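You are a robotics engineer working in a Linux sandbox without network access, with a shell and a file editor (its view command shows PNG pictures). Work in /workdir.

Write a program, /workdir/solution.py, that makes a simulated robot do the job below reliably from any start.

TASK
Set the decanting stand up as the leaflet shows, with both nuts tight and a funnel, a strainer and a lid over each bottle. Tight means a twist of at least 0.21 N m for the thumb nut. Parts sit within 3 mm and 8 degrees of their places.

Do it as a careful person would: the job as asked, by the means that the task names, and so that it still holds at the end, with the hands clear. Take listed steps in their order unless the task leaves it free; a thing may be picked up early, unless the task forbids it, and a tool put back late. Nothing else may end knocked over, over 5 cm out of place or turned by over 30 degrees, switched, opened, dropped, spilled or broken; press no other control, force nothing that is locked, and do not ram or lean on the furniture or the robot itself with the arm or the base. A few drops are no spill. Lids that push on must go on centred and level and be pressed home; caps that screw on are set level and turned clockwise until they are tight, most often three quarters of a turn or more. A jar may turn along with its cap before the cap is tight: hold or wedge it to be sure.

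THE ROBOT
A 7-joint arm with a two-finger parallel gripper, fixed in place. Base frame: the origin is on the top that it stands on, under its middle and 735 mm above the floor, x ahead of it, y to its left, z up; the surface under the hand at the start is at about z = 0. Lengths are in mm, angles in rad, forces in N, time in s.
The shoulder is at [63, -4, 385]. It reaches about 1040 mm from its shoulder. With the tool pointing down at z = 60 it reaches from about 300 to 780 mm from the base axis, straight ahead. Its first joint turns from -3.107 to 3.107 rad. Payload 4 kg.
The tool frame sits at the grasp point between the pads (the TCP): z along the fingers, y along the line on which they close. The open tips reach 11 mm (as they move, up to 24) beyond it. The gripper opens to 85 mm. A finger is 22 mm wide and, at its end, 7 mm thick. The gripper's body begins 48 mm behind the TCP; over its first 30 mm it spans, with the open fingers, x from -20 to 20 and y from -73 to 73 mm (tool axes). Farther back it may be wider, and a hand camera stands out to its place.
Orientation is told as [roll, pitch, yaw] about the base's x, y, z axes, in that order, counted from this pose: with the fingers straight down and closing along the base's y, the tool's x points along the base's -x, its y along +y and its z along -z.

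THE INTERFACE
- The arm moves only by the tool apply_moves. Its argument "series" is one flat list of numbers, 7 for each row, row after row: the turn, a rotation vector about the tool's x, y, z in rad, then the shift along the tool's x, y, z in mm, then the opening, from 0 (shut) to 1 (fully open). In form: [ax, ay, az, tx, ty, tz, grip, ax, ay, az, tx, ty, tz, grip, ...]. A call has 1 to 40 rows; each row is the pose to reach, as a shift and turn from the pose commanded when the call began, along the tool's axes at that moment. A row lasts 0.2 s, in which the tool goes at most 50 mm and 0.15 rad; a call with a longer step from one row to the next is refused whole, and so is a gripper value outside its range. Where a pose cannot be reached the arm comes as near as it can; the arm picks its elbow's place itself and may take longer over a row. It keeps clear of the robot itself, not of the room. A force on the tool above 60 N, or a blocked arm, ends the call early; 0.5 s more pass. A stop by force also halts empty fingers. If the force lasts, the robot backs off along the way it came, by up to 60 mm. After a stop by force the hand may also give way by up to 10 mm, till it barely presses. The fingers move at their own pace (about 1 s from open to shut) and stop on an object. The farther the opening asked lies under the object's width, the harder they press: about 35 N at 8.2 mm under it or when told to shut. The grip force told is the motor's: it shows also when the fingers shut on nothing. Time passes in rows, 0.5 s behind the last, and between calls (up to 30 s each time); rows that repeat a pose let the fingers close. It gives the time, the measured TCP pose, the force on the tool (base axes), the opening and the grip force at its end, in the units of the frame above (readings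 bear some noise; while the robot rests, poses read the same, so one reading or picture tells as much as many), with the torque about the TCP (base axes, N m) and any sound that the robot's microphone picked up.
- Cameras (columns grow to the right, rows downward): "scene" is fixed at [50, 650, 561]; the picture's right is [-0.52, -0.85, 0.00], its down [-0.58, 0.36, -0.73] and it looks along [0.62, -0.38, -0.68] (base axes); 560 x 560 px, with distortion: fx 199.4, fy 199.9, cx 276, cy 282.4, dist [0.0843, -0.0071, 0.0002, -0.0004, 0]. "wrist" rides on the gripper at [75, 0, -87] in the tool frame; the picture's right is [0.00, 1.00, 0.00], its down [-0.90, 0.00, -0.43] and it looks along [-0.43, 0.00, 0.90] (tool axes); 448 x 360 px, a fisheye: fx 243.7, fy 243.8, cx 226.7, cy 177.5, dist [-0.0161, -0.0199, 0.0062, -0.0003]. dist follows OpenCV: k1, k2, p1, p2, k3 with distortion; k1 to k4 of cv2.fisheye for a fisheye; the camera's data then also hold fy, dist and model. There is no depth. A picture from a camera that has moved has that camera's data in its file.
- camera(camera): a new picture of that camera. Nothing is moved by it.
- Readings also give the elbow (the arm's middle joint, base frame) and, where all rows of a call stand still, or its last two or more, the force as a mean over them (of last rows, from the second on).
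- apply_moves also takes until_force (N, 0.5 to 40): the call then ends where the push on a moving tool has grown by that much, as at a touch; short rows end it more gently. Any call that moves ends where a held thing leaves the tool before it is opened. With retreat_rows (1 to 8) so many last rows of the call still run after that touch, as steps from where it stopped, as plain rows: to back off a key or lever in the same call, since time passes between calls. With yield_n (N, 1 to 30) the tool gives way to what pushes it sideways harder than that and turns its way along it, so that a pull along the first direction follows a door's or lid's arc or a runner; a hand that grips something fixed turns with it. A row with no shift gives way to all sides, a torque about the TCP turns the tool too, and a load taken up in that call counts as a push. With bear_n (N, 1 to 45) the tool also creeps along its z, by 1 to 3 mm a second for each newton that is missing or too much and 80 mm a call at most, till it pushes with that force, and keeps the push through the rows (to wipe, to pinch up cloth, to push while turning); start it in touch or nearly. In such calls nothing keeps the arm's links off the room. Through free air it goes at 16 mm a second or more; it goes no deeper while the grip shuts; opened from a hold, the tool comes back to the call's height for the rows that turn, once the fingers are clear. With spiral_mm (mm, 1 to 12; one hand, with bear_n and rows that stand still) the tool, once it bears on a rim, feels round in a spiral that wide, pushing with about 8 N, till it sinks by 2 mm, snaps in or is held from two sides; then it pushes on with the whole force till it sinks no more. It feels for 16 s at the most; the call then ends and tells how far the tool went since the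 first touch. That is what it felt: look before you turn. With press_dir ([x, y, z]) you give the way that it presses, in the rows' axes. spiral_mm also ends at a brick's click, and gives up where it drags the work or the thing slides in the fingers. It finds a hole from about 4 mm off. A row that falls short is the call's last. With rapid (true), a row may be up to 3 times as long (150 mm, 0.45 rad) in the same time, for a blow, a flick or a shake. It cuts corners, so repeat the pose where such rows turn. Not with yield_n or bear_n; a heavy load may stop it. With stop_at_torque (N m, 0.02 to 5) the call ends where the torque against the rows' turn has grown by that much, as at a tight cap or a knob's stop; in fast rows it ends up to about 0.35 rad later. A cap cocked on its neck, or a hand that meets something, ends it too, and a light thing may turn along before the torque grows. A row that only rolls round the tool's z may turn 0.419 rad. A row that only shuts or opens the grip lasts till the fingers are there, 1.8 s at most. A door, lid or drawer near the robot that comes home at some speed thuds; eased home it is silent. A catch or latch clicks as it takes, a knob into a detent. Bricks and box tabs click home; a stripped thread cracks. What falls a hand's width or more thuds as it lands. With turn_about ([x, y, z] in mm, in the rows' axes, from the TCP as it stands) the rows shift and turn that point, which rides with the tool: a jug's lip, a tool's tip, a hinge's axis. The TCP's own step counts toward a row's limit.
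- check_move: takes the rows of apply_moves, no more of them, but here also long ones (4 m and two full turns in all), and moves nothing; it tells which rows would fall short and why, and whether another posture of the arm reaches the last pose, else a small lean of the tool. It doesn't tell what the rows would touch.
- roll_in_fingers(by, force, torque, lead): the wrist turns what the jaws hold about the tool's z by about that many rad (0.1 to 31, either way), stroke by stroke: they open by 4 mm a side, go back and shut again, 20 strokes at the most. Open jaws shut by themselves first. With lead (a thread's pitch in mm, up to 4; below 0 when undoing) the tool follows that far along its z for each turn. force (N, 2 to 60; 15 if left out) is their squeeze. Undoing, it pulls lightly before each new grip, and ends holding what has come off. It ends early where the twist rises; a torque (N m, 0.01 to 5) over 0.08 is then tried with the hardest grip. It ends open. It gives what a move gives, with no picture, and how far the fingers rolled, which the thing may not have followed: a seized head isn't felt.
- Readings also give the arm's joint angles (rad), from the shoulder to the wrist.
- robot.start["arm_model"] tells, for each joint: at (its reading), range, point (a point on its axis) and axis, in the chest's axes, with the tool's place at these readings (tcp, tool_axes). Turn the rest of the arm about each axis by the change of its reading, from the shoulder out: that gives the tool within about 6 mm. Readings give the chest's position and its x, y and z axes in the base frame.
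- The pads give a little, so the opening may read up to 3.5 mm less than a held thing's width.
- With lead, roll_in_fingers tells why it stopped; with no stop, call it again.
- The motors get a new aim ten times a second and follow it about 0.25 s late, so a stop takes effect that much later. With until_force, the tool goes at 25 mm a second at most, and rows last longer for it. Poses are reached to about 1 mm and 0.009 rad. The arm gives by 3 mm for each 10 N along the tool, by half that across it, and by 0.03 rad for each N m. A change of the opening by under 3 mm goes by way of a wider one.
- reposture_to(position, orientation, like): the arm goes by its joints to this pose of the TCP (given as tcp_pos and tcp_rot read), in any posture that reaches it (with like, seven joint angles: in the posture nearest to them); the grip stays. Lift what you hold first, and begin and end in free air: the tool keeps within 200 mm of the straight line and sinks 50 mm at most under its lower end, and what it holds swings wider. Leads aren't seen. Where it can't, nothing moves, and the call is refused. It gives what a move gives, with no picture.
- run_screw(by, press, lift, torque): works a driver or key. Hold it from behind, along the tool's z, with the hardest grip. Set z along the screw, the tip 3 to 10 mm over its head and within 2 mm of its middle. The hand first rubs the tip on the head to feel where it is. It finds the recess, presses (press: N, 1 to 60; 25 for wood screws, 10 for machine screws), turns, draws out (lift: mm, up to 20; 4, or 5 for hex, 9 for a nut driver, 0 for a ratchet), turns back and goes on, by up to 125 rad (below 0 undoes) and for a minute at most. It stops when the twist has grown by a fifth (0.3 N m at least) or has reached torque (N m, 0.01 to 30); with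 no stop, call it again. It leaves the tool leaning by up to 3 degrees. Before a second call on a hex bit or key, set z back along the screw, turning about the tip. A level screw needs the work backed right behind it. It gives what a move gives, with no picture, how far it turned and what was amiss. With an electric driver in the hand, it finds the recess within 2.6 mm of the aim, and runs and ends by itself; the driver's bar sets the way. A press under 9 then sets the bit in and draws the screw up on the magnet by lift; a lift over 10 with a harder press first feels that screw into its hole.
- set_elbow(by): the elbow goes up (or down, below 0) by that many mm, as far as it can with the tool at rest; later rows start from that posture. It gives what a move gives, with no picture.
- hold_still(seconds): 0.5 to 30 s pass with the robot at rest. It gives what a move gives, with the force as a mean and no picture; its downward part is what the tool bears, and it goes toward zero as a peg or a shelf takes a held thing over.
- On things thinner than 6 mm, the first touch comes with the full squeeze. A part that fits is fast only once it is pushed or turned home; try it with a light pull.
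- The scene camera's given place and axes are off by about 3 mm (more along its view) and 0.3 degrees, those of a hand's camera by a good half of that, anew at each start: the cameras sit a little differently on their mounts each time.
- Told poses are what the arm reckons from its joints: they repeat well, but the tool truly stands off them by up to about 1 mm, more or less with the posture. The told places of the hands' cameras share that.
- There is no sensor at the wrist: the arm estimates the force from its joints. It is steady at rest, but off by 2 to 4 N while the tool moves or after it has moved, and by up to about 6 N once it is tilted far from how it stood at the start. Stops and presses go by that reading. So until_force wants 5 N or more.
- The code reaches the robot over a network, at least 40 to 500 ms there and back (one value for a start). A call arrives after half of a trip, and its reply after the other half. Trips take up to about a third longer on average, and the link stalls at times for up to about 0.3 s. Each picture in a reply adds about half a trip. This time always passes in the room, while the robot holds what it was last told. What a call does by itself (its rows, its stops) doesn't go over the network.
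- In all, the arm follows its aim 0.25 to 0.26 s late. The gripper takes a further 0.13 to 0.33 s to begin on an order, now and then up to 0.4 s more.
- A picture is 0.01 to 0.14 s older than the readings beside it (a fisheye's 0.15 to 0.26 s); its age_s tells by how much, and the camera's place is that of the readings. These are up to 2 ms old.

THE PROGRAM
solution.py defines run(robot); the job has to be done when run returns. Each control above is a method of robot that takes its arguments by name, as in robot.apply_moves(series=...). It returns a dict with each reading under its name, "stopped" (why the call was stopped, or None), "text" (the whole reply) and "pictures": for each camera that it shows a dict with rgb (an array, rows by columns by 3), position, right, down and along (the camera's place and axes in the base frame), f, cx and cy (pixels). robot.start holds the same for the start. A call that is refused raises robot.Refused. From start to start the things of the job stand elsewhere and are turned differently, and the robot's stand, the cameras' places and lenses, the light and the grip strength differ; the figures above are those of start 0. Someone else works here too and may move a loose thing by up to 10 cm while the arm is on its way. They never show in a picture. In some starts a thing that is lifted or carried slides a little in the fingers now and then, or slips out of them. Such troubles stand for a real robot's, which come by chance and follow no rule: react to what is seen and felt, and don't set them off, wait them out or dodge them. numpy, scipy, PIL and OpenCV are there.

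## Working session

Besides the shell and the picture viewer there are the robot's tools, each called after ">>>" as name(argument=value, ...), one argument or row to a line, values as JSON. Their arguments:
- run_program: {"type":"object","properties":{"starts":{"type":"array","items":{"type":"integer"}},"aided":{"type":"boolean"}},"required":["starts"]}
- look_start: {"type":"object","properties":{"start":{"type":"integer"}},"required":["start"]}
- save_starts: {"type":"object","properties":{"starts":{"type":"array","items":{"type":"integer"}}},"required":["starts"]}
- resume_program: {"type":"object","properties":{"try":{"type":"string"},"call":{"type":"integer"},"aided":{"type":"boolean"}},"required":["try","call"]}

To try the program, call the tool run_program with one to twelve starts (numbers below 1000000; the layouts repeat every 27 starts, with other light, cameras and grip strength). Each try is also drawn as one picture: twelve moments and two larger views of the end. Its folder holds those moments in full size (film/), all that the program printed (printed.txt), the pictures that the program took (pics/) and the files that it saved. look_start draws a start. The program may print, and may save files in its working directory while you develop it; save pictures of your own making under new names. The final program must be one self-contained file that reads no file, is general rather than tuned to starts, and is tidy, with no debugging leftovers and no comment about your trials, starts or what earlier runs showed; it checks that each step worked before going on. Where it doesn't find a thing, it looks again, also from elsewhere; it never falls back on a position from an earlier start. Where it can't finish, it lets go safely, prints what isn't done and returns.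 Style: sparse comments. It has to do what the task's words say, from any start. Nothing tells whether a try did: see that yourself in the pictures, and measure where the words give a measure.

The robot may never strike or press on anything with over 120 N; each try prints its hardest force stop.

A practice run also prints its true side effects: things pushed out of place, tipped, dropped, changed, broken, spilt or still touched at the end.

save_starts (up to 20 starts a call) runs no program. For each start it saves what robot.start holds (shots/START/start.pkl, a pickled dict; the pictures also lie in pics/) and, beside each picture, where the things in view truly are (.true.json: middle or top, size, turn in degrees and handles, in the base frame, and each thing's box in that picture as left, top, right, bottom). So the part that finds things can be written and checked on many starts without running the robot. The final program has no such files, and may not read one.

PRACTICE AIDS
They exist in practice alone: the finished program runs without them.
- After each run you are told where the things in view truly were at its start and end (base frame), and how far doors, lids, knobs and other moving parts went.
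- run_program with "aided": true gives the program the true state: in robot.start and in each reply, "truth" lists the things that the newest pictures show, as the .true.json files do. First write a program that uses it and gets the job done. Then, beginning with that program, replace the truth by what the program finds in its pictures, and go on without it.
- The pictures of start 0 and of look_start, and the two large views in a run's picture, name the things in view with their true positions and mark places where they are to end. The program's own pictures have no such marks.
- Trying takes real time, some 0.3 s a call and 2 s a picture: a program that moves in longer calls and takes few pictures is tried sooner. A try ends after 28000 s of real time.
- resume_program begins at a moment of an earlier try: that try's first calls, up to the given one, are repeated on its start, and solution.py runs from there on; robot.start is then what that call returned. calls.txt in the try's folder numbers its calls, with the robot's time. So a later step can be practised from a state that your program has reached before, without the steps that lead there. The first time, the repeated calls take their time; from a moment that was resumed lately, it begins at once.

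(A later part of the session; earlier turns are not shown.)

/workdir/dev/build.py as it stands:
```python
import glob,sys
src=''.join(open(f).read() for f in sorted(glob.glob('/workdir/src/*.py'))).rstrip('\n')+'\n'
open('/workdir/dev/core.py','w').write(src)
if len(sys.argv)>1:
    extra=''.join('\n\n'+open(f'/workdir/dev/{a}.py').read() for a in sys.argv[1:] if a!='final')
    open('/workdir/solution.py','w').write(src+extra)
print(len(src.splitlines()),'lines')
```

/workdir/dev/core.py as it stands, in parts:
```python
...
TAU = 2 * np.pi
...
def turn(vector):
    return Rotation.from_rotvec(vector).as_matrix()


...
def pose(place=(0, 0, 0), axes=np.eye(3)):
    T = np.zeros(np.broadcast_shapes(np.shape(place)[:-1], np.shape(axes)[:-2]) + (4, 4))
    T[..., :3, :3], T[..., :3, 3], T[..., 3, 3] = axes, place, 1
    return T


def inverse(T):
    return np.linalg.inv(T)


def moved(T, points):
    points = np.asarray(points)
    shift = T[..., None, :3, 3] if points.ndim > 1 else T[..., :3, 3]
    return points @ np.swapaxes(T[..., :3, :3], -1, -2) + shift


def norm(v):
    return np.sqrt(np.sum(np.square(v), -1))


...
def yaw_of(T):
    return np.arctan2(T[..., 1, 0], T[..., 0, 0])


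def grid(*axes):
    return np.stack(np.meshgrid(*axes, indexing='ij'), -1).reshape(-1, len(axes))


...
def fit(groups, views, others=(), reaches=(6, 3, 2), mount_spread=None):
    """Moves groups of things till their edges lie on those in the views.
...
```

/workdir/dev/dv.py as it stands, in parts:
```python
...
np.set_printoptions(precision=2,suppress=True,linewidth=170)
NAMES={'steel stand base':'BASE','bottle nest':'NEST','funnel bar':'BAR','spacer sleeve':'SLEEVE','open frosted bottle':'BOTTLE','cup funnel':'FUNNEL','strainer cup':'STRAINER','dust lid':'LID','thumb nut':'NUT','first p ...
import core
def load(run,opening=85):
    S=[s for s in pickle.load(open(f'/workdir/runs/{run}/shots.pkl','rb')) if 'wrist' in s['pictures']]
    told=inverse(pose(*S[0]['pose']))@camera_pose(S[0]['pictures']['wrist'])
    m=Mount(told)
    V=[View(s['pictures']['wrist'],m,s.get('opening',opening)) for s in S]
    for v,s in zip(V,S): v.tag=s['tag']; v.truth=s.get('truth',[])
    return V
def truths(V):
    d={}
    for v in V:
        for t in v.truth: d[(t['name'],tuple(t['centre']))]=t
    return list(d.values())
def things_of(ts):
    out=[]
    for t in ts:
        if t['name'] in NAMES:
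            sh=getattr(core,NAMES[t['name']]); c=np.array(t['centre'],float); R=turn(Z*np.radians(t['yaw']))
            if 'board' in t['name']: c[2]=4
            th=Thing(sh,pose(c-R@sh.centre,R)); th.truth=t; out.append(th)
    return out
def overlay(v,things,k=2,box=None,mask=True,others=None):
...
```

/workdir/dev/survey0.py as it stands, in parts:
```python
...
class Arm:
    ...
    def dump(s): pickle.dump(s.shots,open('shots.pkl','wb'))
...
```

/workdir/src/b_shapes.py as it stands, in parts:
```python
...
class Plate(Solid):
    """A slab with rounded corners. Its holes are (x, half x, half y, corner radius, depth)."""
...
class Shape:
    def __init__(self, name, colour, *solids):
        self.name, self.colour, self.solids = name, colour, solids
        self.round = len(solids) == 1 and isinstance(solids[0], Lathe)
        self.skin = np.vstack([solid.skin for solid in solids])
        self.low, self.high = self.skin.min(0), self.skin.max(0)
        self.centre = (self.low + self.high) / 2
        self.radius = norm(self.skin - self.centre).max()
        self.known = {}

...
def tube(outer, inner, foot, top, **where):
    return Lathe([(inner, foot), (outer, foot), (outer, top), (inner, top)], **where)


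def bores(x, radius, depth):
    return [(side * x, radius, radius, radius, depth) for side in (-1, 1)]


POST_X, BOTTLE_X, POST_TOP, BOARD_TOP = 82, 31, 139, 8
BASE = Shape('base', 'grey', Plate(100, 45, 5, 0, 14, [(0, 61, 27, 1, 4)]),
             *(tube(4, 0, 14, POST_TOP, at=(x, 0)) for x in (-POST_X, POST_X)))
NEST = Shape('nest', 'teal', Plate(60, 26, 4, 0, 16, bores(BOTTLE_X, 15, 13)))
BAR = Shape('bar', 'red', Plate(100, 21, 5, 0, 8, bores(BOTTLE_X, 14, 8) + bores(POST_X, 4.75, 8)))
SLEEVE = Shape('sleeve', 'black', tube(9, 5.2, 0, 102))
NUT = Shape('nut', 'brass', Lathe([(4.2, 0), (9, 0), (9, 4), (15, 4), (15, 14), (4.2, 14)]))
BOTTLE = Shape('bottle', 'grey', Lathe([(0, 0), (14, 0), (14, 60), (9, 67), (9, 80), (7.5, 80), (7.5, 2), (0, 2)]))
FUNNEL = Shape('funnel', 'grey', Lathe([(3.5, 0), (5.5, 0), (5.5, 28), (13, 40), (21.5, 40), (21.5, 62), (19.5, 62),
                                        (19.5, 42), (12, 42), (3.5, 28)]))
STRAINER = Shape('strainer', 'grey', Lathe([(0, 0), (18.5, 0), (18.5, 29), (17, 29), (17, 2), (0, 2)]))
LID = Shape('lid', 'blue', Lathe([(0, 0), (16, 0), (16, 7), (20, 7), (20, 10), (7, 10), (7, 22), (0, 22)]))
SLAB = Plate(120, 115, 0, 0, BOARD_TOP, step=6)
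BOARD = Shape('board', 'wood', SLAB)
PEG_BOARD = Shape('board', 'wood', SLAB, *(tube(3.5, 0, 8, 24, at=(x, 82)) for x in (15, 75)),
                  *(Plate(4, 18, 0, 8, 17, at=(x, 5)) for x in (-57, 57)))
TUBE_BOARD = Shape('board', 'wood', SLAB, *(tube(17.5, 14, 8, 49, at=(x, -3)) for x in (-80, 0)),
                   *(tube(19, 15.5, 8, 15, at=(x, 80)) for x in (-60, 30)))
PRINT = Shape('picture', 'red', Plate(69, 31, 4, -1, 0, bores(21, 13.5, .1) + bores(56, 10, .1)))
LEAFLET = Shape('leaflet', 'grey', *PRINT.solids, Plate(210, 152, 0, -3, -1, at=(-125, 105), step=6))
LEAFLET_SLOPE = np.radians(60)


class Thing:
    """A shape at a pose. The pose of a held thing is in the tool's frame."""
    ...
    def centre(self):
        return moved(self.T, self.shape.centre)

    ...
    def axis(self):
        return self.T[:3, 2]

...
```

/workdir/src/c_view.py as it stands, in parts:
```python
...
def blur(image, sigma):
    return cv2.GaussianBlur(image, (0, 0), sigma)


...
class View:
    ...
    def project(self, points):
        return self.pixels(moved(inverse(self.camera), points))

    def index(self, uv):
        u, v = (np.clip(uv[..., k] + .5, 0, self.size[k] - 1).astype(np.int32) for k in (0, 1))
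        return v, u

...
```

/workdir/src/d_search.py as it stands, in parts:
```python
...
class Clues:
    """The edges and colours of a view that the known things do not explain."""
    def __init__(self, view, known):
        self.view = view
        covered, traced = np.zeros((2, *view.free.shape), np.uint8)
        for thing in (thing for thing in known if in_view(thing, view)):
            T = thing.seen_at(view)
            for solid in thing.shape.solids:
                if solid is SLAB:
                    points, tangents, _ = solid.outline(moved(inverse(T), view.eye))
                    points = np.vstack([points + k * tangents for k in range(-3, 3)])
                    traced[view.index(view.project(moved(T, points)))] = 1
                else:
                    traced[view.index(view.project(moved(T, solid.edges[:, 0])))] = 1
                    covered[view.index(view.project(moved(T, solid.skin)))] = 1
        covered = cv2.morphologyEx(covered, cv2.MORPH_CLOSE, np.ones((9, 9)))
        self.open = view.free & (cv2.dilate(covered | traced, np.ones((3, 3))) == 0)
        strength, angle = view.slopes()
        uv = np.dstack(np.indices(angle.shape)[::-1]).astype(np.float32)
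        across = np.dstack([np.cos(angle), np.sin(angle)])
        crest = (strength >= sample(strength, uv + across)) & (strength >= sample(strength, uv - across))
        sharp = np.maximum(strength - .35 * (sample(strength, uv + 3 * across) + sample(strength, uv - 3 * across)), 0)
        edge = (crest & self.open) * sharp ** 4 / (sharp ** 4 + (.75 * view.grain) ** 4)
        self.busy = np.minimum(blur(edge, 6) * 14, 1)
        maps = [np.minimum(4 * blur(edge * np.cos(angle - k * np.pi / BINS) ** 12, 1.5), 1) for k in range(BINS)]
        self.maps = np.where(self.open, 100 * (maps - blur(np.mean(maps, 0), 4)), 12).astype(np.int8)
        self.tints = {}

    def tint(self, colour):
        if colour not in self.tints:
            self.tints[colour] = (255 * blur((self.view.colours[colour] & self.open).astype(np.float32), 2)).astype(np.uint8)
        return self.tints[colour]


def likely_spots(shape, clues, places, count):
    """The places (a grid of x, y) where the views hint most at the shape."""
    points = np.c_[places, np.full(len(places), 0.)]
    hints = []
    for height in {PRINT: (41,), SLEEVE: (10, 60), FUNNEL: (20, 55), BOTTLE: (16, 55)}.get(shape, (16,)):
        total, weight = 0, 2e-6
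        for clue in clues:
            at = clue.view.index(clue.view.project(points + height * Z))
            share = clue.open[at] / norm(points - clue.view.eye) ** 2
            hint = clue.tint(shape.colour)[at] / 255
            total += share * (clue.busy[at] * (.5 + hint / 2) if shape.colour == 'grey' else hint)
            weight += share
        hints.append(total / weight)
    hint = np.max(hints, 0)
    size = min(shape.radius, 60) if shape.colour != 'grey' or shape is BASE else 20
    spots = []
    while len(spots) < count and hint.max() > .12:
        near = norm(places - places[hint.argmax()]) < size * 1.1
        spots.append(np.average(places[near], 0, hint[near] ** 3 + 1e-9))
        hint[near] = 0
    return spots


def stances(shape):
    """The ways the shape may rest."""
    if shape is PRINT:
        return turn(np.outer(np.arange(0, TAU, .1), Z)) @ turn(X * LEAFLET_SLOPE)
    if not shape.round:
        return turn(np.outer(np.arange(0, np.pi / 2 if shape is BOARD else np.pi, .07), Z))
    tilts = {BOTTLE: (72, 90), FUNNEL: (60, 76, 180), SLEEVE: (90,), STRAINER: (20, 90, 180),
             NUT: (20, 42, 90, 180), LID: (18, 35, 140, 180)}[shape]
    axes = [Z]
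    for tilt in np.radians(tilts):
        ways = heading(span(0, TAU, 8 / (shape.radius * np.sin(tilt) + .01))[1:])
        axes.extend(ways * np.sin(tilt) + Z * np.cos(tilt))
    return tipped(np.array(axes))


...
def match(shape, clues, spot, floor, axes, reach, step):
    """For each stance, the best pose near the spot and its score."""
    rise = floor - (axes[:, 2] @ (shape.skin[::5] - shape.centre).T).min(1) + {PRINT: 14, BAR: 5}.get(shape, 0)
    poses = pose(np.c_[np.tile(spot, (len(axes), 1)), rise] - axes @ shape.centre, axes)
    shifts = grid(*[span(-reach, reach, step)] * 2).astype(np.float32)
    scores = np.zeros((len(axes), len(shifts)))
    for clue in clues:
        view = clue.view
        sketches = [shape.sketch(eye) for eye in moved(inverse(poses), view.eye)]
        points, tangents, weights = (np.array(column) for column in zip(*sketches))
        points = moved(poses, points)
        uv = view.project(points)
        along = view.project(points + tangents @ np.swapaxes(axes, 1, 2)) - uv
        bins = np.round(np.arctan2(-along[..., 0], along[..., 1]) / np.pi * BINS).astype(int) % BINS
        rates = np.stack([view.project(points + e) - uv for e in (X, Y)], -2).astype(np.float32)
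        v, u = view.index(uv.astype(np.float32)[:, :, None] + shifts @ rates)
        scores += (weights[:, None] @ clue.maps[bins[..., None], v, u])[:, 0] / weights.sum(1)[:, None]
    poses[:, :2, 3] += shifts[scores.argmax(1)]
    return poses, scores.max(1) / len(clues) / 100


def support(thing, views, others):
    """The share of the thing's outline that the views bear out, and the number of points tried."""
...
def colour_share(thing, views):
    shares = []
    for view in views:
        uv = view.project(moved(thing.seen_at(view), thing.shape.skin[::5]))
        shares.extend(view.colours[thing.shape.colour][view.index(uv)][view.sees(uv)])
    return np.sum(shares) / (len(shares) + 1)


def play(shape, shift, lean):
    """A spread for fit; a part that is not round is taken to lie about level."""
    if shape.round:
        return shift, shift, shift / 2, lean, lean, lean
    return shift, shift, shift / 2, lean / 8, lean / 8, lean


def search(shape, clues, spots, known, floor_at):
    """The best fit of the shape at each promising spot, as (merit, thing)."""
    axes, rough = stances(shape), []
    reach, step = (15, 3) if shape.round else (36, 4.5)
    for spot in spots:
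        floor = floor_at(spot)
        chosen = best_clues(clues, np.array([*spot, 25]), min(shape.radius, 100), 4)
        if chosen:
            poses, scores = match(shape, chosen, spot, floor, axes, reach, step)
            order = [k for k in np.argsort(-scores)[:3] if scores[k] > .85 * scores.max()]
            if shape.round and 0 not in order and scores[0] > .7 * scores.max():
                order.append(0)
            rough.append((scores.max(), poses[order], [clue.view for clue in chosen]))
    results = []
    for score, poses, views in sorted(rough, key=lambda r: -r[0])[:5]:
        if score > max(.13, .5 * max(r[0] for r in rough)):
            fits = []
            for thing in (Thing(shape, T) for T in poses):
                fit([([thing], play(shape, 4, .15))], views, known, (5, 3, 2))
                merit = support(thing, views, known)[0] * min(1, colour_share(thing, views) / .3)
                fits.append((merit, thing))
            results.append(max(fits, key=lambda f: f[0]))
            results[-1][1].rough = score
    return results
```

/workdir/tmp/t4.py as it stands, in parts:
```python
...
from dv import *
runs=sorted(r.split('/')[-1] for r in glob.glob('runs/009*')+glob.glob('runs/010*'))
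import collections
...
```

View /workdir/tmp/a.png

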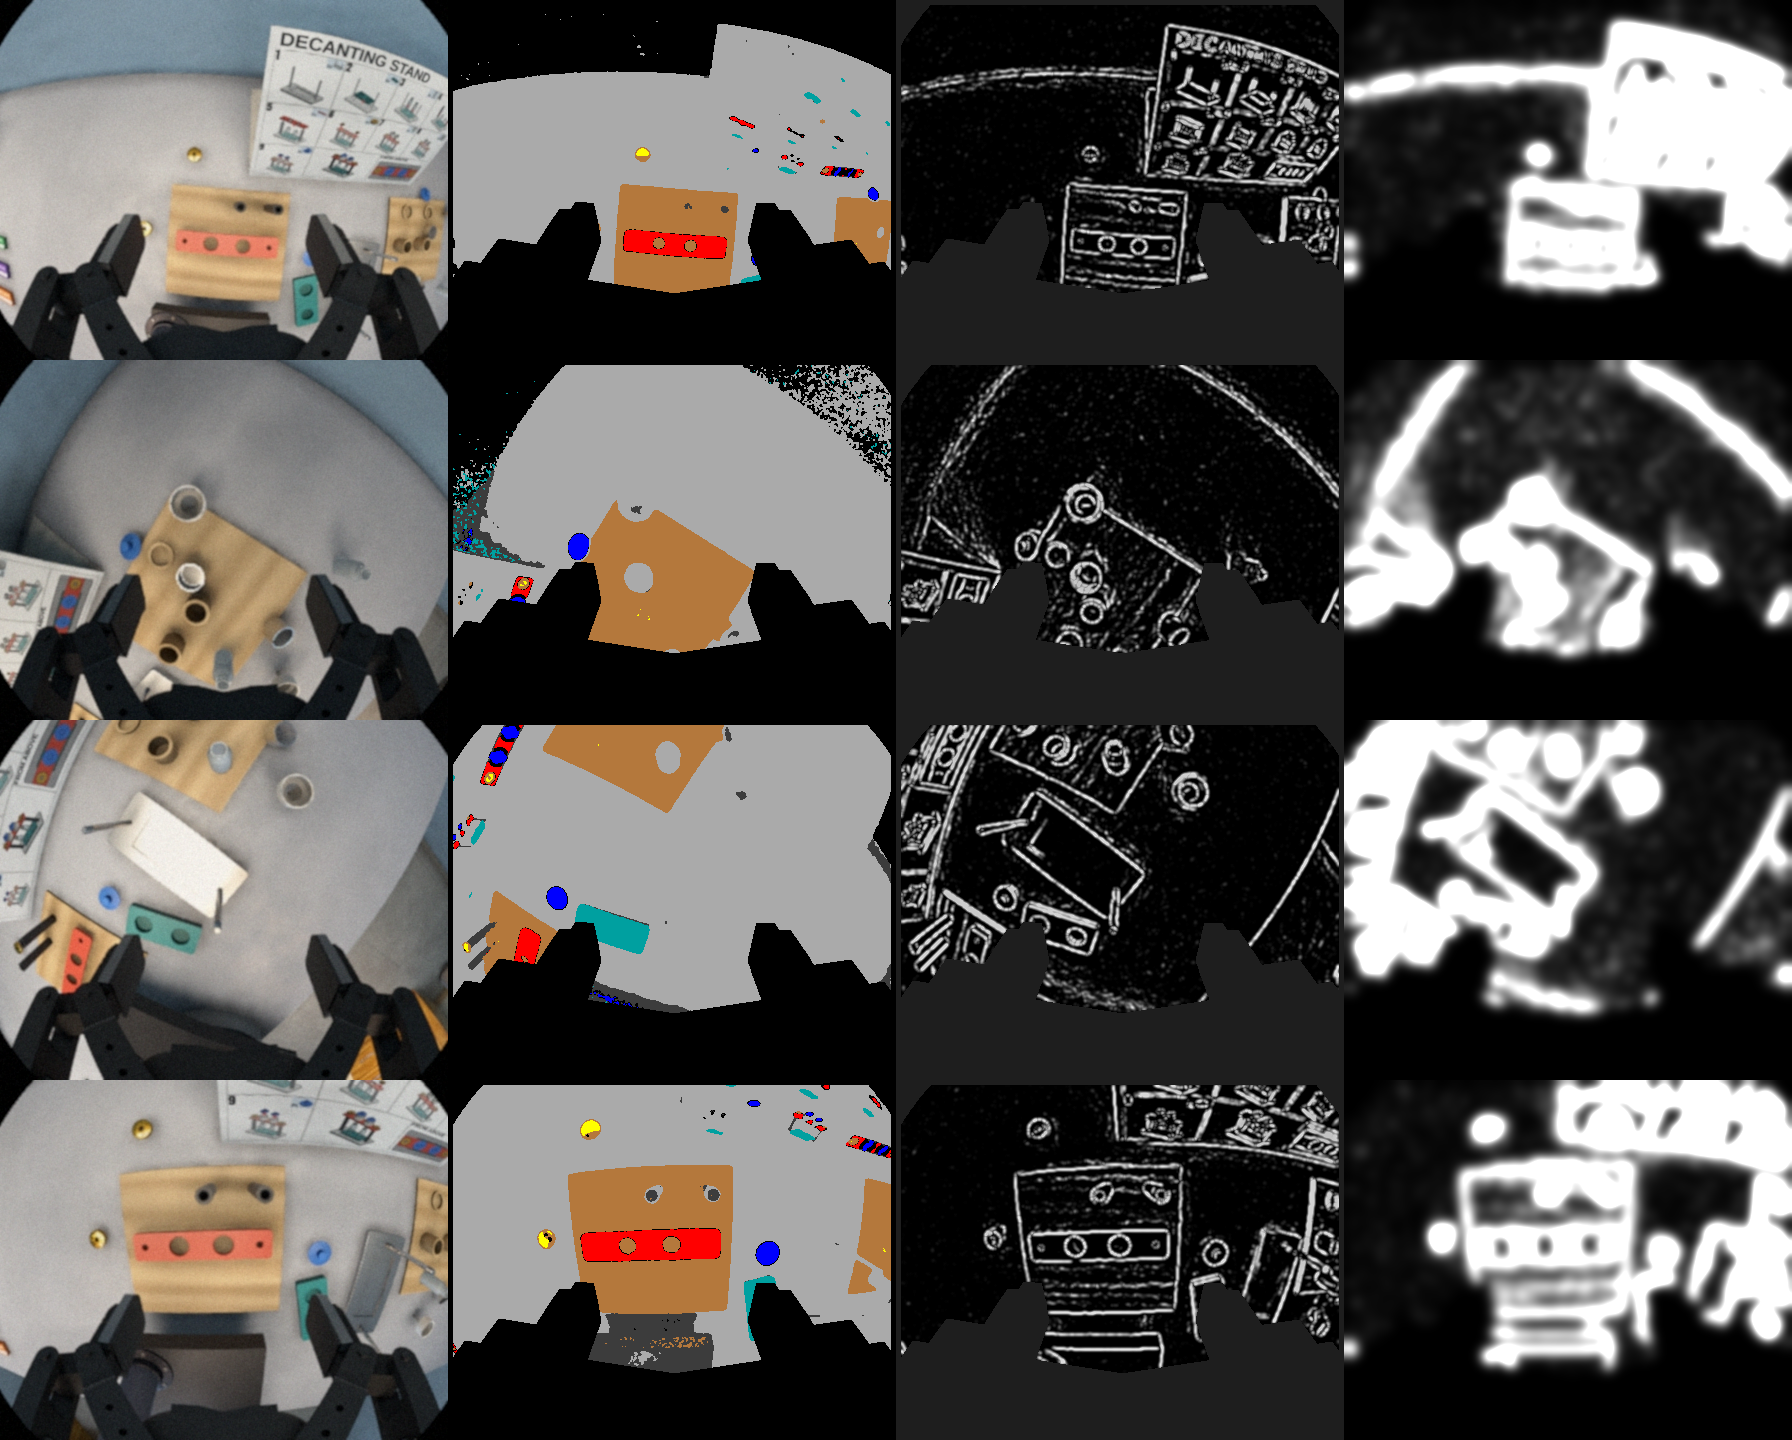

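```bash
cd /workdir && python3 - <<'E'
s=open('src/d_search.py').read()
a=s.index("def likely_spots"); b=s.index("def stances")
s=s[:a]+'''def likely_spots(shape, clues, places, allowed):
    """The places (rows by columns of points, 5 mm apart) where the views hint most at the shape."""
    hints = []
    for height in {PRINT: (41,), SLEEVE: (10, 60), FUNNEL: (20, 55), BOTTLE: (16, 55)}.get(shape, (16,)):
        total, weight = 0, 2e-6
        for clue in clues:
            at = clue.view.index(clue.view.project(places + height * Z))
            share = clue.open[at] / norm(places - clue.view.eye) ** 2
            hint = clue.tint(shape.colour)[at] / 255
            total += share * (clue.busy[at] * hint if shape.colour == 'grey' else hint)
            weight += share
        hints.append(total / weight * allowed)
    hint = blur(np.max(hints, 0), 1 if shape.round else shape.radius / 15) * allowed
    spots, least = [], max(.25 * hint.max(), .1 if shape.round else .03)
    while len(spots) < (30 if shape.colour == 'grey' else 6) and hint.max() > least:
        spots.append(places.reshape(-1, 3)[hint.argmax()])
        hint[norm(places - spots[-1]) < (24 if shape.round else 50)] = 0
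    return [spot[:2] for spot in spots]


'''+s[b:]
s=s.replace("blur(edge, 6) * 14","blur(edge, 6) * 9")
s=s.replace('''def stances(shape):
    """The ways the shape may rest."""
''','''def stances(shape, facing):
    """The ways the shape may rest; the boards face about the way the leaflet does."""
''')
s=s.replace('''        return turn(np.outer(np.arange(0, np.pi / 2 if shape is BOARD else np.pi, .07), Z))
''','''        half = .7 if shape.colour == 'wood' else np.pi / 2
        return turn(np.outer(facing + np.arange(-half, half, .06), Z))
''')
s=s.replace('''def search(shape, clues, spots, known, floor_at):
    """The best fit of the shape at each promising spot, as (merit, thing)."""
    axes, rough = stances(shape), []
''','''def search(shape, axes, clues, spots, known, floor_at):
    """The best fit of the shape at each promising spot, as (merit, thing)."""
    rough = []
''')
open('src/d_search.py','w').write(s)
s=open('src/b_shapes.py').read()
s=s.replace("BOARD = Shape('board', 'wood', SLAB)\n","")
s=s.replace("LEAFLET_SLOPE = np.radians(60)\n","""LEAFLET_SLOPE = np.radians(60)
STEPS = (NEST, BOTTLE, BOTTLE, SLEEVE, SLEEVE, BAR, NUT, NUT, FUNNEL, FUNNEL, STRAINER, STRAINER, LID, LID)
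""")
open('src/b_shapes.py','w').write(s)
s=open('dev/dv.py').read()
s=s.replace("'first parts board':'BOARD','second parts board':'BOARD'","'first decanting stand parts board':'PEG_BOARD','second decanting stand parts board':'TUBE_BOARD'")
open('dev/dv.py','w').write(s)
E
cat > src/e_scene.py <<'E'

# ---------------------------------------------------------------- what is where

ROBOT_PLATE = np.array([[-100, -220, 0], [120, 220, 100]])
MAST = np.array([-60, 170])


def overlap(one, other):
    """Whether two things would fill much of the same room."""
    one, other = sorted((one, other), key=lambda thing: thing.shape.radius)
    points = moved(inverse(other.T) @ one.T, one.shape.skin[::9])
    inside = [((points > solid.skin.min(0)) & (points < solid.skin.max(0))).all(1) for solid in other.shape.solids]
    return np.any(inside, 0).mean() > .2


class Scene:
    def __init__(self):
        self.things = []
        self.bench = None

    def all(self, *shapes):
        return [thing for thing in self.things if thing.shape in shapes]

    def missing(self):
        wanted = [TUBE_BOARD, PEG_BOARD, BASE, *STEPS]
        for thing in self.things:
            if thing.shape in wanted:
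                wanted.remove(thing.shape)
        return wanted

    def floor_at(self, spot):
        on = [(abs(moved(inverse(board.T), [*spot[:2], 0])[:2]) < SLAB.high[:2]).all()
              for board in self.all(PEG_BOARD, TUBE_BOARD)]
        return BOARD_TOP * any(on)

    def on_bench(self, places):
        x, y, _ = np.moveaxis(moved(inverse(self.bench), places), -1, 0)
        behind_leaflet = (abs(x) < 210) & (y > 0)
        under_robot = ((places > ROBOT_PLATE[0] + [10, 10, -1]) & (places < ROBOT_PLATE[1] - 10)).all(-1)
        return (x > -560) & (x < 690) & (y > -560) & (y < 210) & ~behind_leaflet & ~under_robot

    def find_leaflet(self, views):
        """Sets the bench frame: on the table under the leaflet's lower edge, y toward the wall."""
        clues = [Clues(view, []) for view in views]
        places = grid(np.arange(-400, 1000., 5), np.arange(-600, 900., 5), [0]).reshape(280, 300, 3)
        spots = likely_spots(PRINT, clues, places, norm(places) > 300)
        found = search(PRINT, stances(PRINT, 0), clues, spots, [], lambda spot: 0)
        sheets = [Thing(LEAFLET, picture.T) for _, picture in found]
        for sheet in sheets:
            fit([([sheet], (10, 10, 1, .01, .01, .1))], views, (), (12, 6, 3, 2))
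        merits = [support(sheet, views, ())[0] for sheet in sheets]
        if max(merits, default=0) > .4:
            sheet = sheets[np.argmax(merits)]
            sheet.merit = merits
            self.things.append(sheet)
            self.bench = pose(moved(sheet.T, [-125, -47, 0]) * [1, 1, 0], turn(Z * yaw_of(sheet.T)))
        return self.bench is not None

    def find(self, views, around=None, reach=0):
        """Looks for all that is missing, on the whole bench or around a point."""
        low, high = ((-700, -800), (1100, 900)) if around is None else (around[:2] - reach, around[:2] + reach)
        axes = [np.arange(a, b, 5.) for a, b in zip(low, high)]
        places = grid(*axes, [0]).reshape(*map(len, axes), 3)
        allowed = self.on_bench(places)
        rows, columns = allowed.any(1), allowed.any(0)
        places, allowed = places[rows][:, columns], allowed[rows][:, columns]
        for batch in ((TUBE_BOARD, PEG_BOARD, BAR, NEST, SLEEVE, LID, NUT), (BASE,), (FUNNEL, BOTTLE, STRAINER)):
            shapes = [shape for shape in batch if shape in self.missing()]
            clues = [Clues(view, self.things) for view in views] if shapes else []
            found = []
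            for shape in shapes:
                spots = likely_spots(shape, clues, places, allowed)
                found += search(shape, stances(shape, yaw_of(self.bench)), clues, spots, self.things, self.floor_at)
                if shape.colour != 'grey':
                    self.adopt(found)
            self.adopt(found)

    def adopt(self, found):
        for merit, thing in sorted(found, key=lambda f: -f[0]):
            thing.merit = merit
            rivals = [other for other in self.things if other.shape is not LEAFLET and not other.held
                      and (other.shape.colour == 'wood') == (thing.shape.colour == 'wood')]
            if merit > .33 and thing.shape in self.missing() and not any(overlap(thing, other) for other in rivals):
                self.things.append(thing)
            elif not any(overlap(thing, other) for other in rivals):
                self.rejects.append(thing)
        found.clear()

E
python3 dev/build.py; cat > tmp/t10.py <<'E'
import sys,glob; sys.path.insert(0,'/workdir/dev')
from dv import *
runs=sys.argv[1:] or sorted(r.split('/')[-1] for r in glob.glob('runs/009*')+glob.glob('runs/010*'))
for r in runs:
    V=load(r); ts=truths(V); st=r.split('start')[1]
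    for f in ('scene','wrist'): ts+=json.load(open(f"shots/{st}/pics/000_{f}.true.json"))['things']
    S=Scene(); S.rejects=[]; t0=time.time(); ok=S.find_leaflet(V[:3]); t1=time.time()
    if not ok: print(r,'NO LEAFLET'); continue
    S.find(V); t2=time.time()
    T=things_of(ts); out=[]
    for t in S.things[1:]:
        m=min([u for u in T if u.shape is t.shape],key=lambda u:norm(u.centre-t.centre),default=None)
        if m is None: out.append(f'{t.shape.name}?'); continue
        e=norm(m.centre-t.centre); tl=np.degrees(np.arccos(t.axis[2]))
        bad=e>(6 if not m.truth['tilt'] else 14) or abs(tl-m.truth['tilt'])>10
        out.append(f"{t.shape.name}:{t.merit:.2f}/{t.rough:.2f}"+(f"!!e{e:.0f} tilt{tl:.0f}/{m.truth['tilt']}@{t.centre.round()}" if bad else ''))
    print(r,f'{t1-t0:.0f}s {t2-t1:.0f}s',S.bench[:2,3],np.round(S.things[0].merit,2),'MISSING' if S.missing() else '',[s.name for s in S.missing()]); print('  ',' '.join(out)); print('   rej',' '.join(f'{t.shape.name}:{t.merit:.2f}/{t.rough:.2f}' for t in S.rejects if t.merit>.2))
    pickle.dump([(t.shape.name if t.shape.colour!='wood' else ('peg_board' if t.shape is PEG_BOARD else 'tube_board'),t.T) for t in S.things],open(f'tmp/det_{r}.pkl','wb'))
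    if len(runs)==1: sheet([overlay(V[i],S.things,1.4) for i in range(min(12,len(V)))],3)
E
export OPENBLAS_NUM_THREADS=1; python3 tmp/t10.py 010_start21
```

```text
698 lines
010_start21 1s 22s [132.02 361.81] [0.43 0.43 0.43 0.36 0.26] MISSING ['board', 'nest', 'bottle', 'sleeve', 'bar', 'lid']
   board:0.35/0.16!!e21 tilt1/0@[534. 339.  25.] sleeve:0.57/0.45 lid:0.75/0.45 nut:0.77/0.46 nut:0.67/0.34 base:0.38/0.15!!e287 tilt2/0@[372. 533.  65.] strainer:0.62/0.26 funnel:0.61/0.28 funnel:0.58/0.29 strainer:0.53/0.16!!e359 tilt104/0@[238. 510.  19.] bottle:0.37/0.18!!e396 tilt84/0@[135. 461.  27.]
   rej bar:0.20/0.25 strainer:0.50/0.20 strainer:0.48/0.17 funnel:0.46/0.18 strainer:0.36/0.20
```

```bash
cd /workdir && python3 - <<'E'
s=open('src/b_shapes.py').read()
s=s.replace("def __init__(self, name, colour, *solids):","def __init__(self, name, colour, *solids, centre=None):")
s=s.replace("self.centre = (self.low + self.high) / 2\n        self.radius","self.centre = (self.low + self.high) / 2 if centre is None else np.array(centre)\n        self.radius")
a=s.index("PRINT = Shape"); b=s.index("LEAFLET_SLOPE")
s=s[:a]+"""LEAFLET = Shape('leaflet', 'red', Plate(210, 152, 0, -3, -1, at=(0, 152), step=6),
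                Plate(69, 31, 4, -1, 0, bores(21, 13.5, .1), at=(125, 47), step=6), centre=(125, 47, 0))
"""+s[b:]
open('src/b_shapes.py','w').write(s)
s=open('src/d_search.py').read()
s=s.replace("{PRINT: (41,)","{LEAFLET: (41,)").replace("""    if shape is PRINT:
        return turn(np.outer(np.arange(0, TAU, .1), Z)) @ turn(X * LEAFLET_SLOPE)""","""    if shape is LEAFLET:
        return turn(np.outer(np.arange(-2, 1, .025), Z)) @ turn(X * LEAFLET_SLOPE)""")
s=s.replace("{PRINT: 14, BAR: 5}.get(shape, 0)","5 * (shape is BAR)")
s=s.replace("1 if shape.round else shape.radius / 15)","1 if shape.round else 5 if shape is LEAFLET else shape.radius / 15)")
s=s.replace("merit = support(thing, views, known)[0] * min(1, colour_share(thing, views) / .3)","merit = support(thing, views, known)[0]\n                merit *= 1 if shape is LEAFLET else min(1, colour_share(thing, views) / .3)")
open('src/d_search.py','w').write(s)
s=open('src/e_scene.py').read()
a=s.index("        spots = likely_spots(PRINT"); b=s.index("        return self.bench is not None")
s=s[:a]+"""        spots = likely_spots(LEAFLET, clues, places, norm(places) > 300)
        found = search(LEAFLET, stances(LEAFLET, 0), clues, spots, [], lambda spot: 0)
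        merit, sheet = max(found, key=lambda f: f[0], default=(0, None))
        if merit > .4:
            sheet.merit = [(round(m, 2), round(t.rough, 2)) for m, t in found]
            self.things.append(sheet)
            self.bench = pose(sheet.T[:3, 3] * [1, 1, 0], turn(Z * yaw_of(sheet.T)))
"""+s[b:]
open('src/e_scene.py','w').write(s)
E
python3 dev/build.py; export OPENBLAS_NUM_THREADS=1; python3 tmp/t10.py 010_start21
```

```text
695 lines
010_start21 NO LEAFLET
```

View /workdir/tmp/a.png

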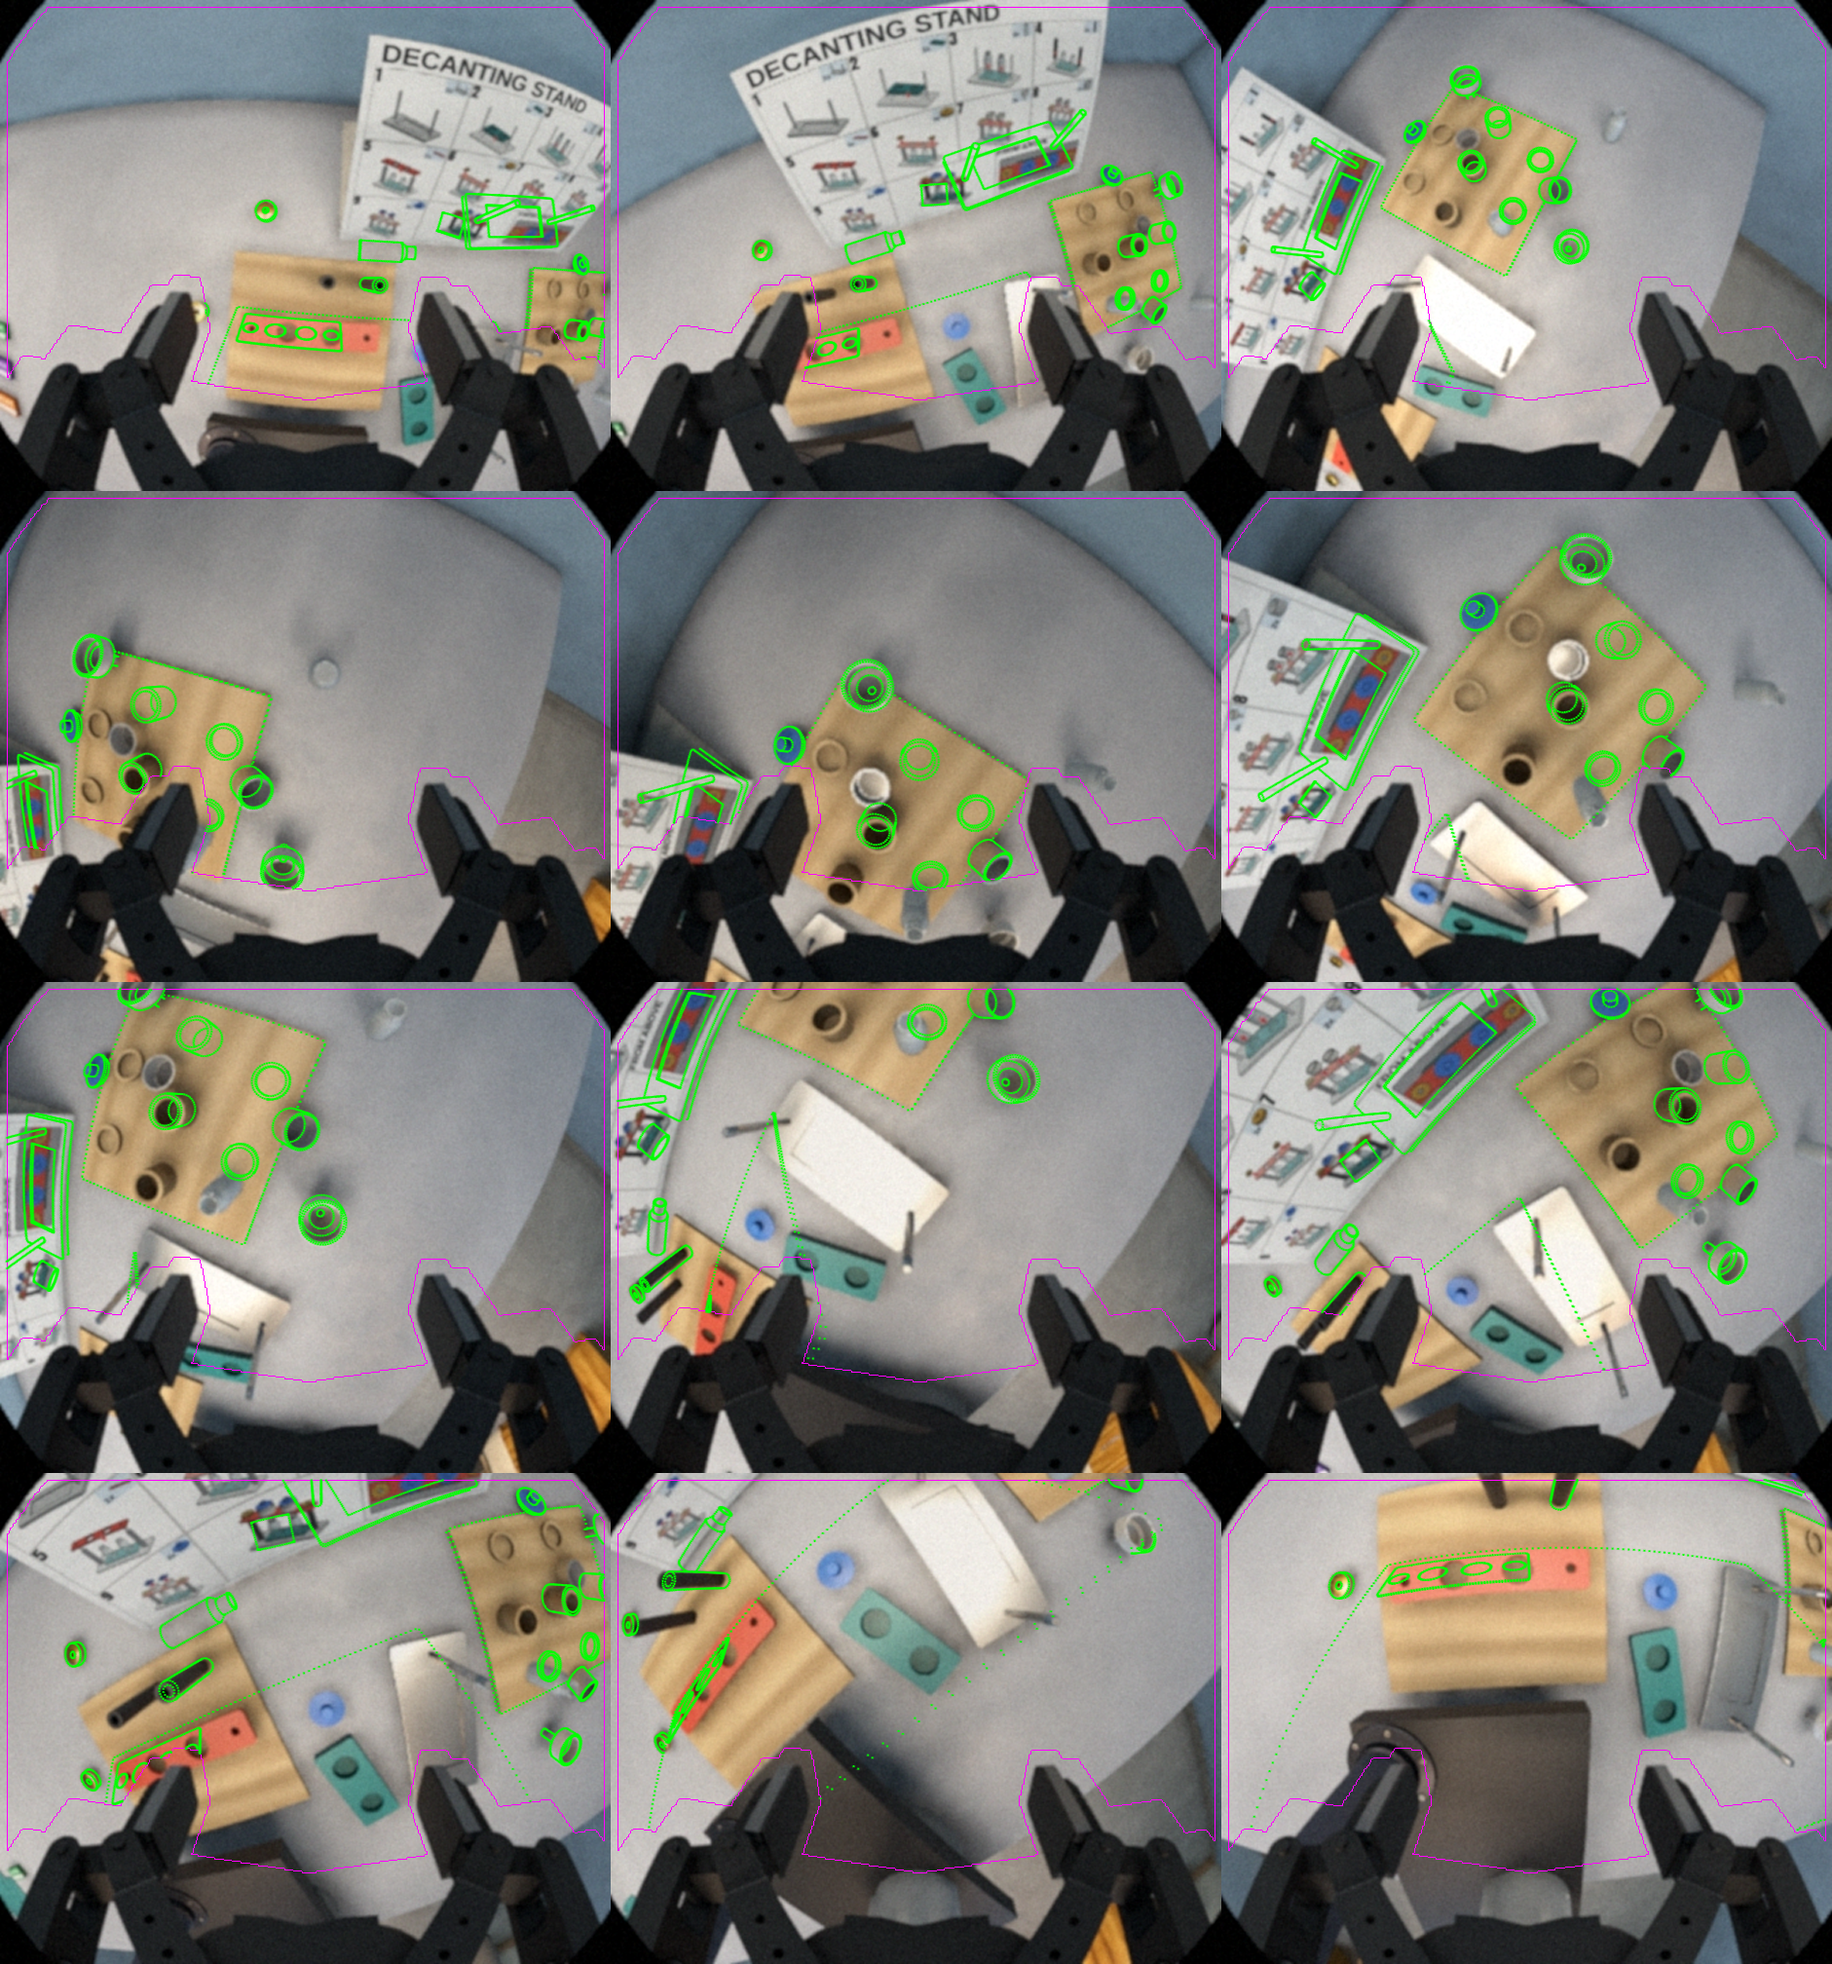

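```bash
cd /workdir && python3 - <<'E'
s=open('src/d_search.py').read()
s=s.replace("spots, least = [], max(.25 * hint.max(), .1 if shape.round else .03)","spots, least = [], .1 if shape.round or shape.colour == 'grey' else .02")
s=s.replace("(30 if shape.colour == 'grey' else 6)","(30 if shape.colour == 'grey' else 8)")
s=s.replace("(24 if shape.round else 50)] = 0","(24 if shape.round else 50 if shape is BASE else 70)] = 0")
open('src/d_search.py','w').write(s)
E
python3 dev/build.py; export OPENBLAS_NUM_THREADS=1; python3 tmp/t10.py 010_start21
```

```text
695 lines
010_start21 2s 22s [277.5 481. ] [[0.84 0.42]
 [0.84 0.33]]  []
   board:0.61/0.39!!e21 tilt0/0@[534. 340.  25.] board:0.49/0.24!!e9 tilt1/0@[ 34. 329.  13.] bar:0.72/0.44 nest:0.83/0.63 sleeve:0.48/0.30!!e217 tilt89/0@[-13. 208.  16.] sleeve:0.35/0.17!!e390 tilt90/0@[128.  26.   7.] lid:0.78/0.56 lid:0.75/0.45 nut:0.77/0.46 nut:0.67/0.34 base:0.62/0.31 strainer:0.70/0.46!!e4 tilt176/0@[567. 367.  20.] bottle:0.69/0.41 funnel:0.64/0.36 strainer:0.63/0.26 funnel:0.61/0.34 bottle:0.47/0.33!!e621 tilt10/0@[-101.   29.   40.]
   rej funnel:0.58/0.29
```

```bash
cd /workdir && python3 - <<'E'
s=open('src/b_shapes.py').read()
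s=s.replace("LEAFLET_SLOPE =","""PEDESTAL = Shape('robot', 'black', Plate(109, 218, 0, 80, 100, at=(10, 0), step=8), tube(48, 0, 100, 115, at=(-60, 170)),
                 tube(28, 0, 100, 600, at=(-60, 170)), tube(48, 0, 100, 400, at=(60, 0)), tube(125, 0, 0, 60, step=8))
LEAFLET_SLOPE =""")
open('src/b_shapes.py','w').write(s)
s=open('src/e_scene.py').read()
s=s.replace("""ROBOT_PLATE = np.array([[-100, -220, 0], [120, 220, 100]])
MAST = np.array([-60, 170])


""","")
s=s.replace("self.things = []","self.things = [Thing(PEDESTAL, pose())]")
s=s.replace("under_robot = ((places > ROBOT_PLATE[0] + [10, 10, -1]) & (places < ROBOT_PLATE[1] - 10)).all(-1)","under_robot = (abs(places - [10, 0, 0]) < [105, 215, 1]).all(-1)")
s=s.replace("clues = [Clues(view, []) for view in views]","clues = [Clues(view, self.things) for view in views]")
open('src/e_scene.py','w').write(s)
s=open('src/d_search.py').read()
a=s.index("            fits = []"); b=s.index("    return results")
s=s[:a]+"""            fits = []
            for thing in (Thing(shape, T) for T in poses):
                fit([([thing], play(shape, 4, .15))], views, known, (5, 3, 2))
                share, tried = support(thing, views, known)
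                share *= 1 if shape is LEAFLET else min(1, colour_share(thing, views) / .3)
                fits.append(((share - .25) * tried ** .7, share, thing))
            results.append(max(fits, key=lambda f: f[0])[1:])
            results[-1][1].rough = score
"""+s[b:]
s=s.replace("""                    traced[view.index(view.project(moved(T, solid.edges[:, 0])))] = 1
                    covered""","""                    covered""")
open('src/d_search.py','w').write(s)
s=open('tmp/t10.py').read()
s=s.replace("S.things[1:]","S.things[2:]").replace("S.things[0].merit","S.things[1].merit").replace("np.round(S.things[1].merit,2)","np.round(S.things[1].merit,2).tolist()").replace("e=norm(m.centre-t.centre);","e=norm((m.centre-t.centre)[:2]);")
open('tmp/t10.py','w').write(s)
E
python3 dev/build.py; export OPENBLAS_NUM_THREADS=1; python3 -m cProfile -s cumtime tmp/t10.py 010_start21 | head -50 | cut -c1-400
```

```text
692 lines
010_start21 2s 27s [277.5 481. ] [[0.84, 0.42], [0.84, 0.33]] MISSING ['bottle', 'sleeve']
   board:0.61/0.39 board:0.49/0.24 bar:0.72/0.44 nest:0.83/0.63 sleeve:0.48/0.29!!e204 tilt91/0@[ 51. 208.  15.] lid:0.78/0.56 lid:0.75/0.45 nut:0.77/0.46 nut:0.67/0.34 base:0.62/0.31 bottle:0.69/0.41 strainer:0.67/0.46 funnel:0.64/0.36 strainer:0.63/0.26 funnel:0.61/0.34
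   rej 
         4901526 function calls (4886870 primitive calls) in 31.722 seconds

   Ordered by: cumulative time

   ncalls  tottime  percall  cumtime  percall filename:lineno(function)
    379/1    0.003    0.000   31.723   31.723 {built-in method builtins.exec}
        1    0.002    0.002   31.723   31.723 t10.py:1(<module>)
        1    0.003    0.003   26.605   26.605 core.py:664(find)
       12    0.030    0.002   22.000    1.833 core.py:588(search)
      177    8.270    0.047   17.459    0.099 core.py:540(match)
       48    3.507    0.073    5.349    0.111 core.py:466(__init__)
    29411    0.466    0.000    5.261    0.000 core.py:204(sketch)
     3837    0.136    0.000    5.199    0.001 core.py:198(outline)
     5757    0.042    0.000    4.643    0.001 core.py:195(hides)
      917    0.153    0.000    3.823    0.004 core.py:391(visible_edges)
     8748    0.027    0.000    3.236    0.000 core.py:341(index)
    26244    1.154    0.000    3.209    0.000 core.py:342(<genexpr>)
       47    0.170    0.004    3.100    0.066 core.py:417(fit)
   254945    2.593    0.000    2.593    0.000 {method 'reduce' of 'numpy.ufunc' objects}
     8300    2.066    0.000    2.521    0.000 core.py:132(hides)
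        1    0.000    0.000    2.437    2.437 core.py:651(find_leaflet)
    13542    0.036    0.000    2.187    0.000 core.py:338(project)
     6648    0.628    0.000    2.001    0.000 core.py:170(hides)
   151208    0.529    0.000    1.977    0.000 core.py:39(norm)
    12146    0.019    0.000    1.766    0.000 core.py:200(<genexpr>)
   178771    0.229    0.000    1.662    0.000 fromnumeric.py:2338(sum)
       12    0.423    0.035    1.484    0.124 core.py:497(likely_spots)
    60316    0.054    0.000    1.461    0.000 fromnumeric.py:51(_wrapfunc)
     4832    0.382    0.000    1.449    0.000 core.py:119(outline)
    17496    0.034    0.000    1.413    0.000 fromnumeric.py:2241(clip)
   178787    0.267    0.000    1.394    0.000 fromnumeric.py:69(_wrapreduction)
    17496    0.014    0.000    1.356    0.000 {method 'clip' of 'numpy.ndarray' objects}
    17496    1.342    0.000    1.342    0.000 _methods.py:98(_clip)
    13662    1.325    0.000    1.325    0.000 core.py:331(pixels)
       56    0.003    0.000    1.215    0.022 __init__.py:1(<module>)
       12    0.039    0.003    1.203    0.100 dv.py:27(overlay)
       47    0.005    0.000    0.846    0.018 core.py:561(support)
    32882    0.720    0.000    0.807    0.000 core.py:33(moved)
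    72617    0.738    0.000    0.738    0.000 {method 'astype' of 'numpy.ndarray' objects}
        1    0.001    0.001    0.710    0.710 dv.py:7(load)
       15    0.008    0.001    0.705    0.047 core.py:311(__init__)
       63    0.151    0.002    0.699    0.011 core.py:359(slopes)
     9248    0.188    0.000    0.609    0.000 numeric.py:1556(cross)
     6657    0.340    0.000    0.579    0.000 core.py:163(in_hole)
      728    0.167    0.000    0.570    0.001 core.py:377(edges_across)
     2670    0.006    0.000    0.561    0.000 {method 'sum' of 'numpy.ndarray' objects}
    472/2    0.003    0.000    0.556    0.278 <frozen importlib._bootstrap>:1349(_find_and_load)
```

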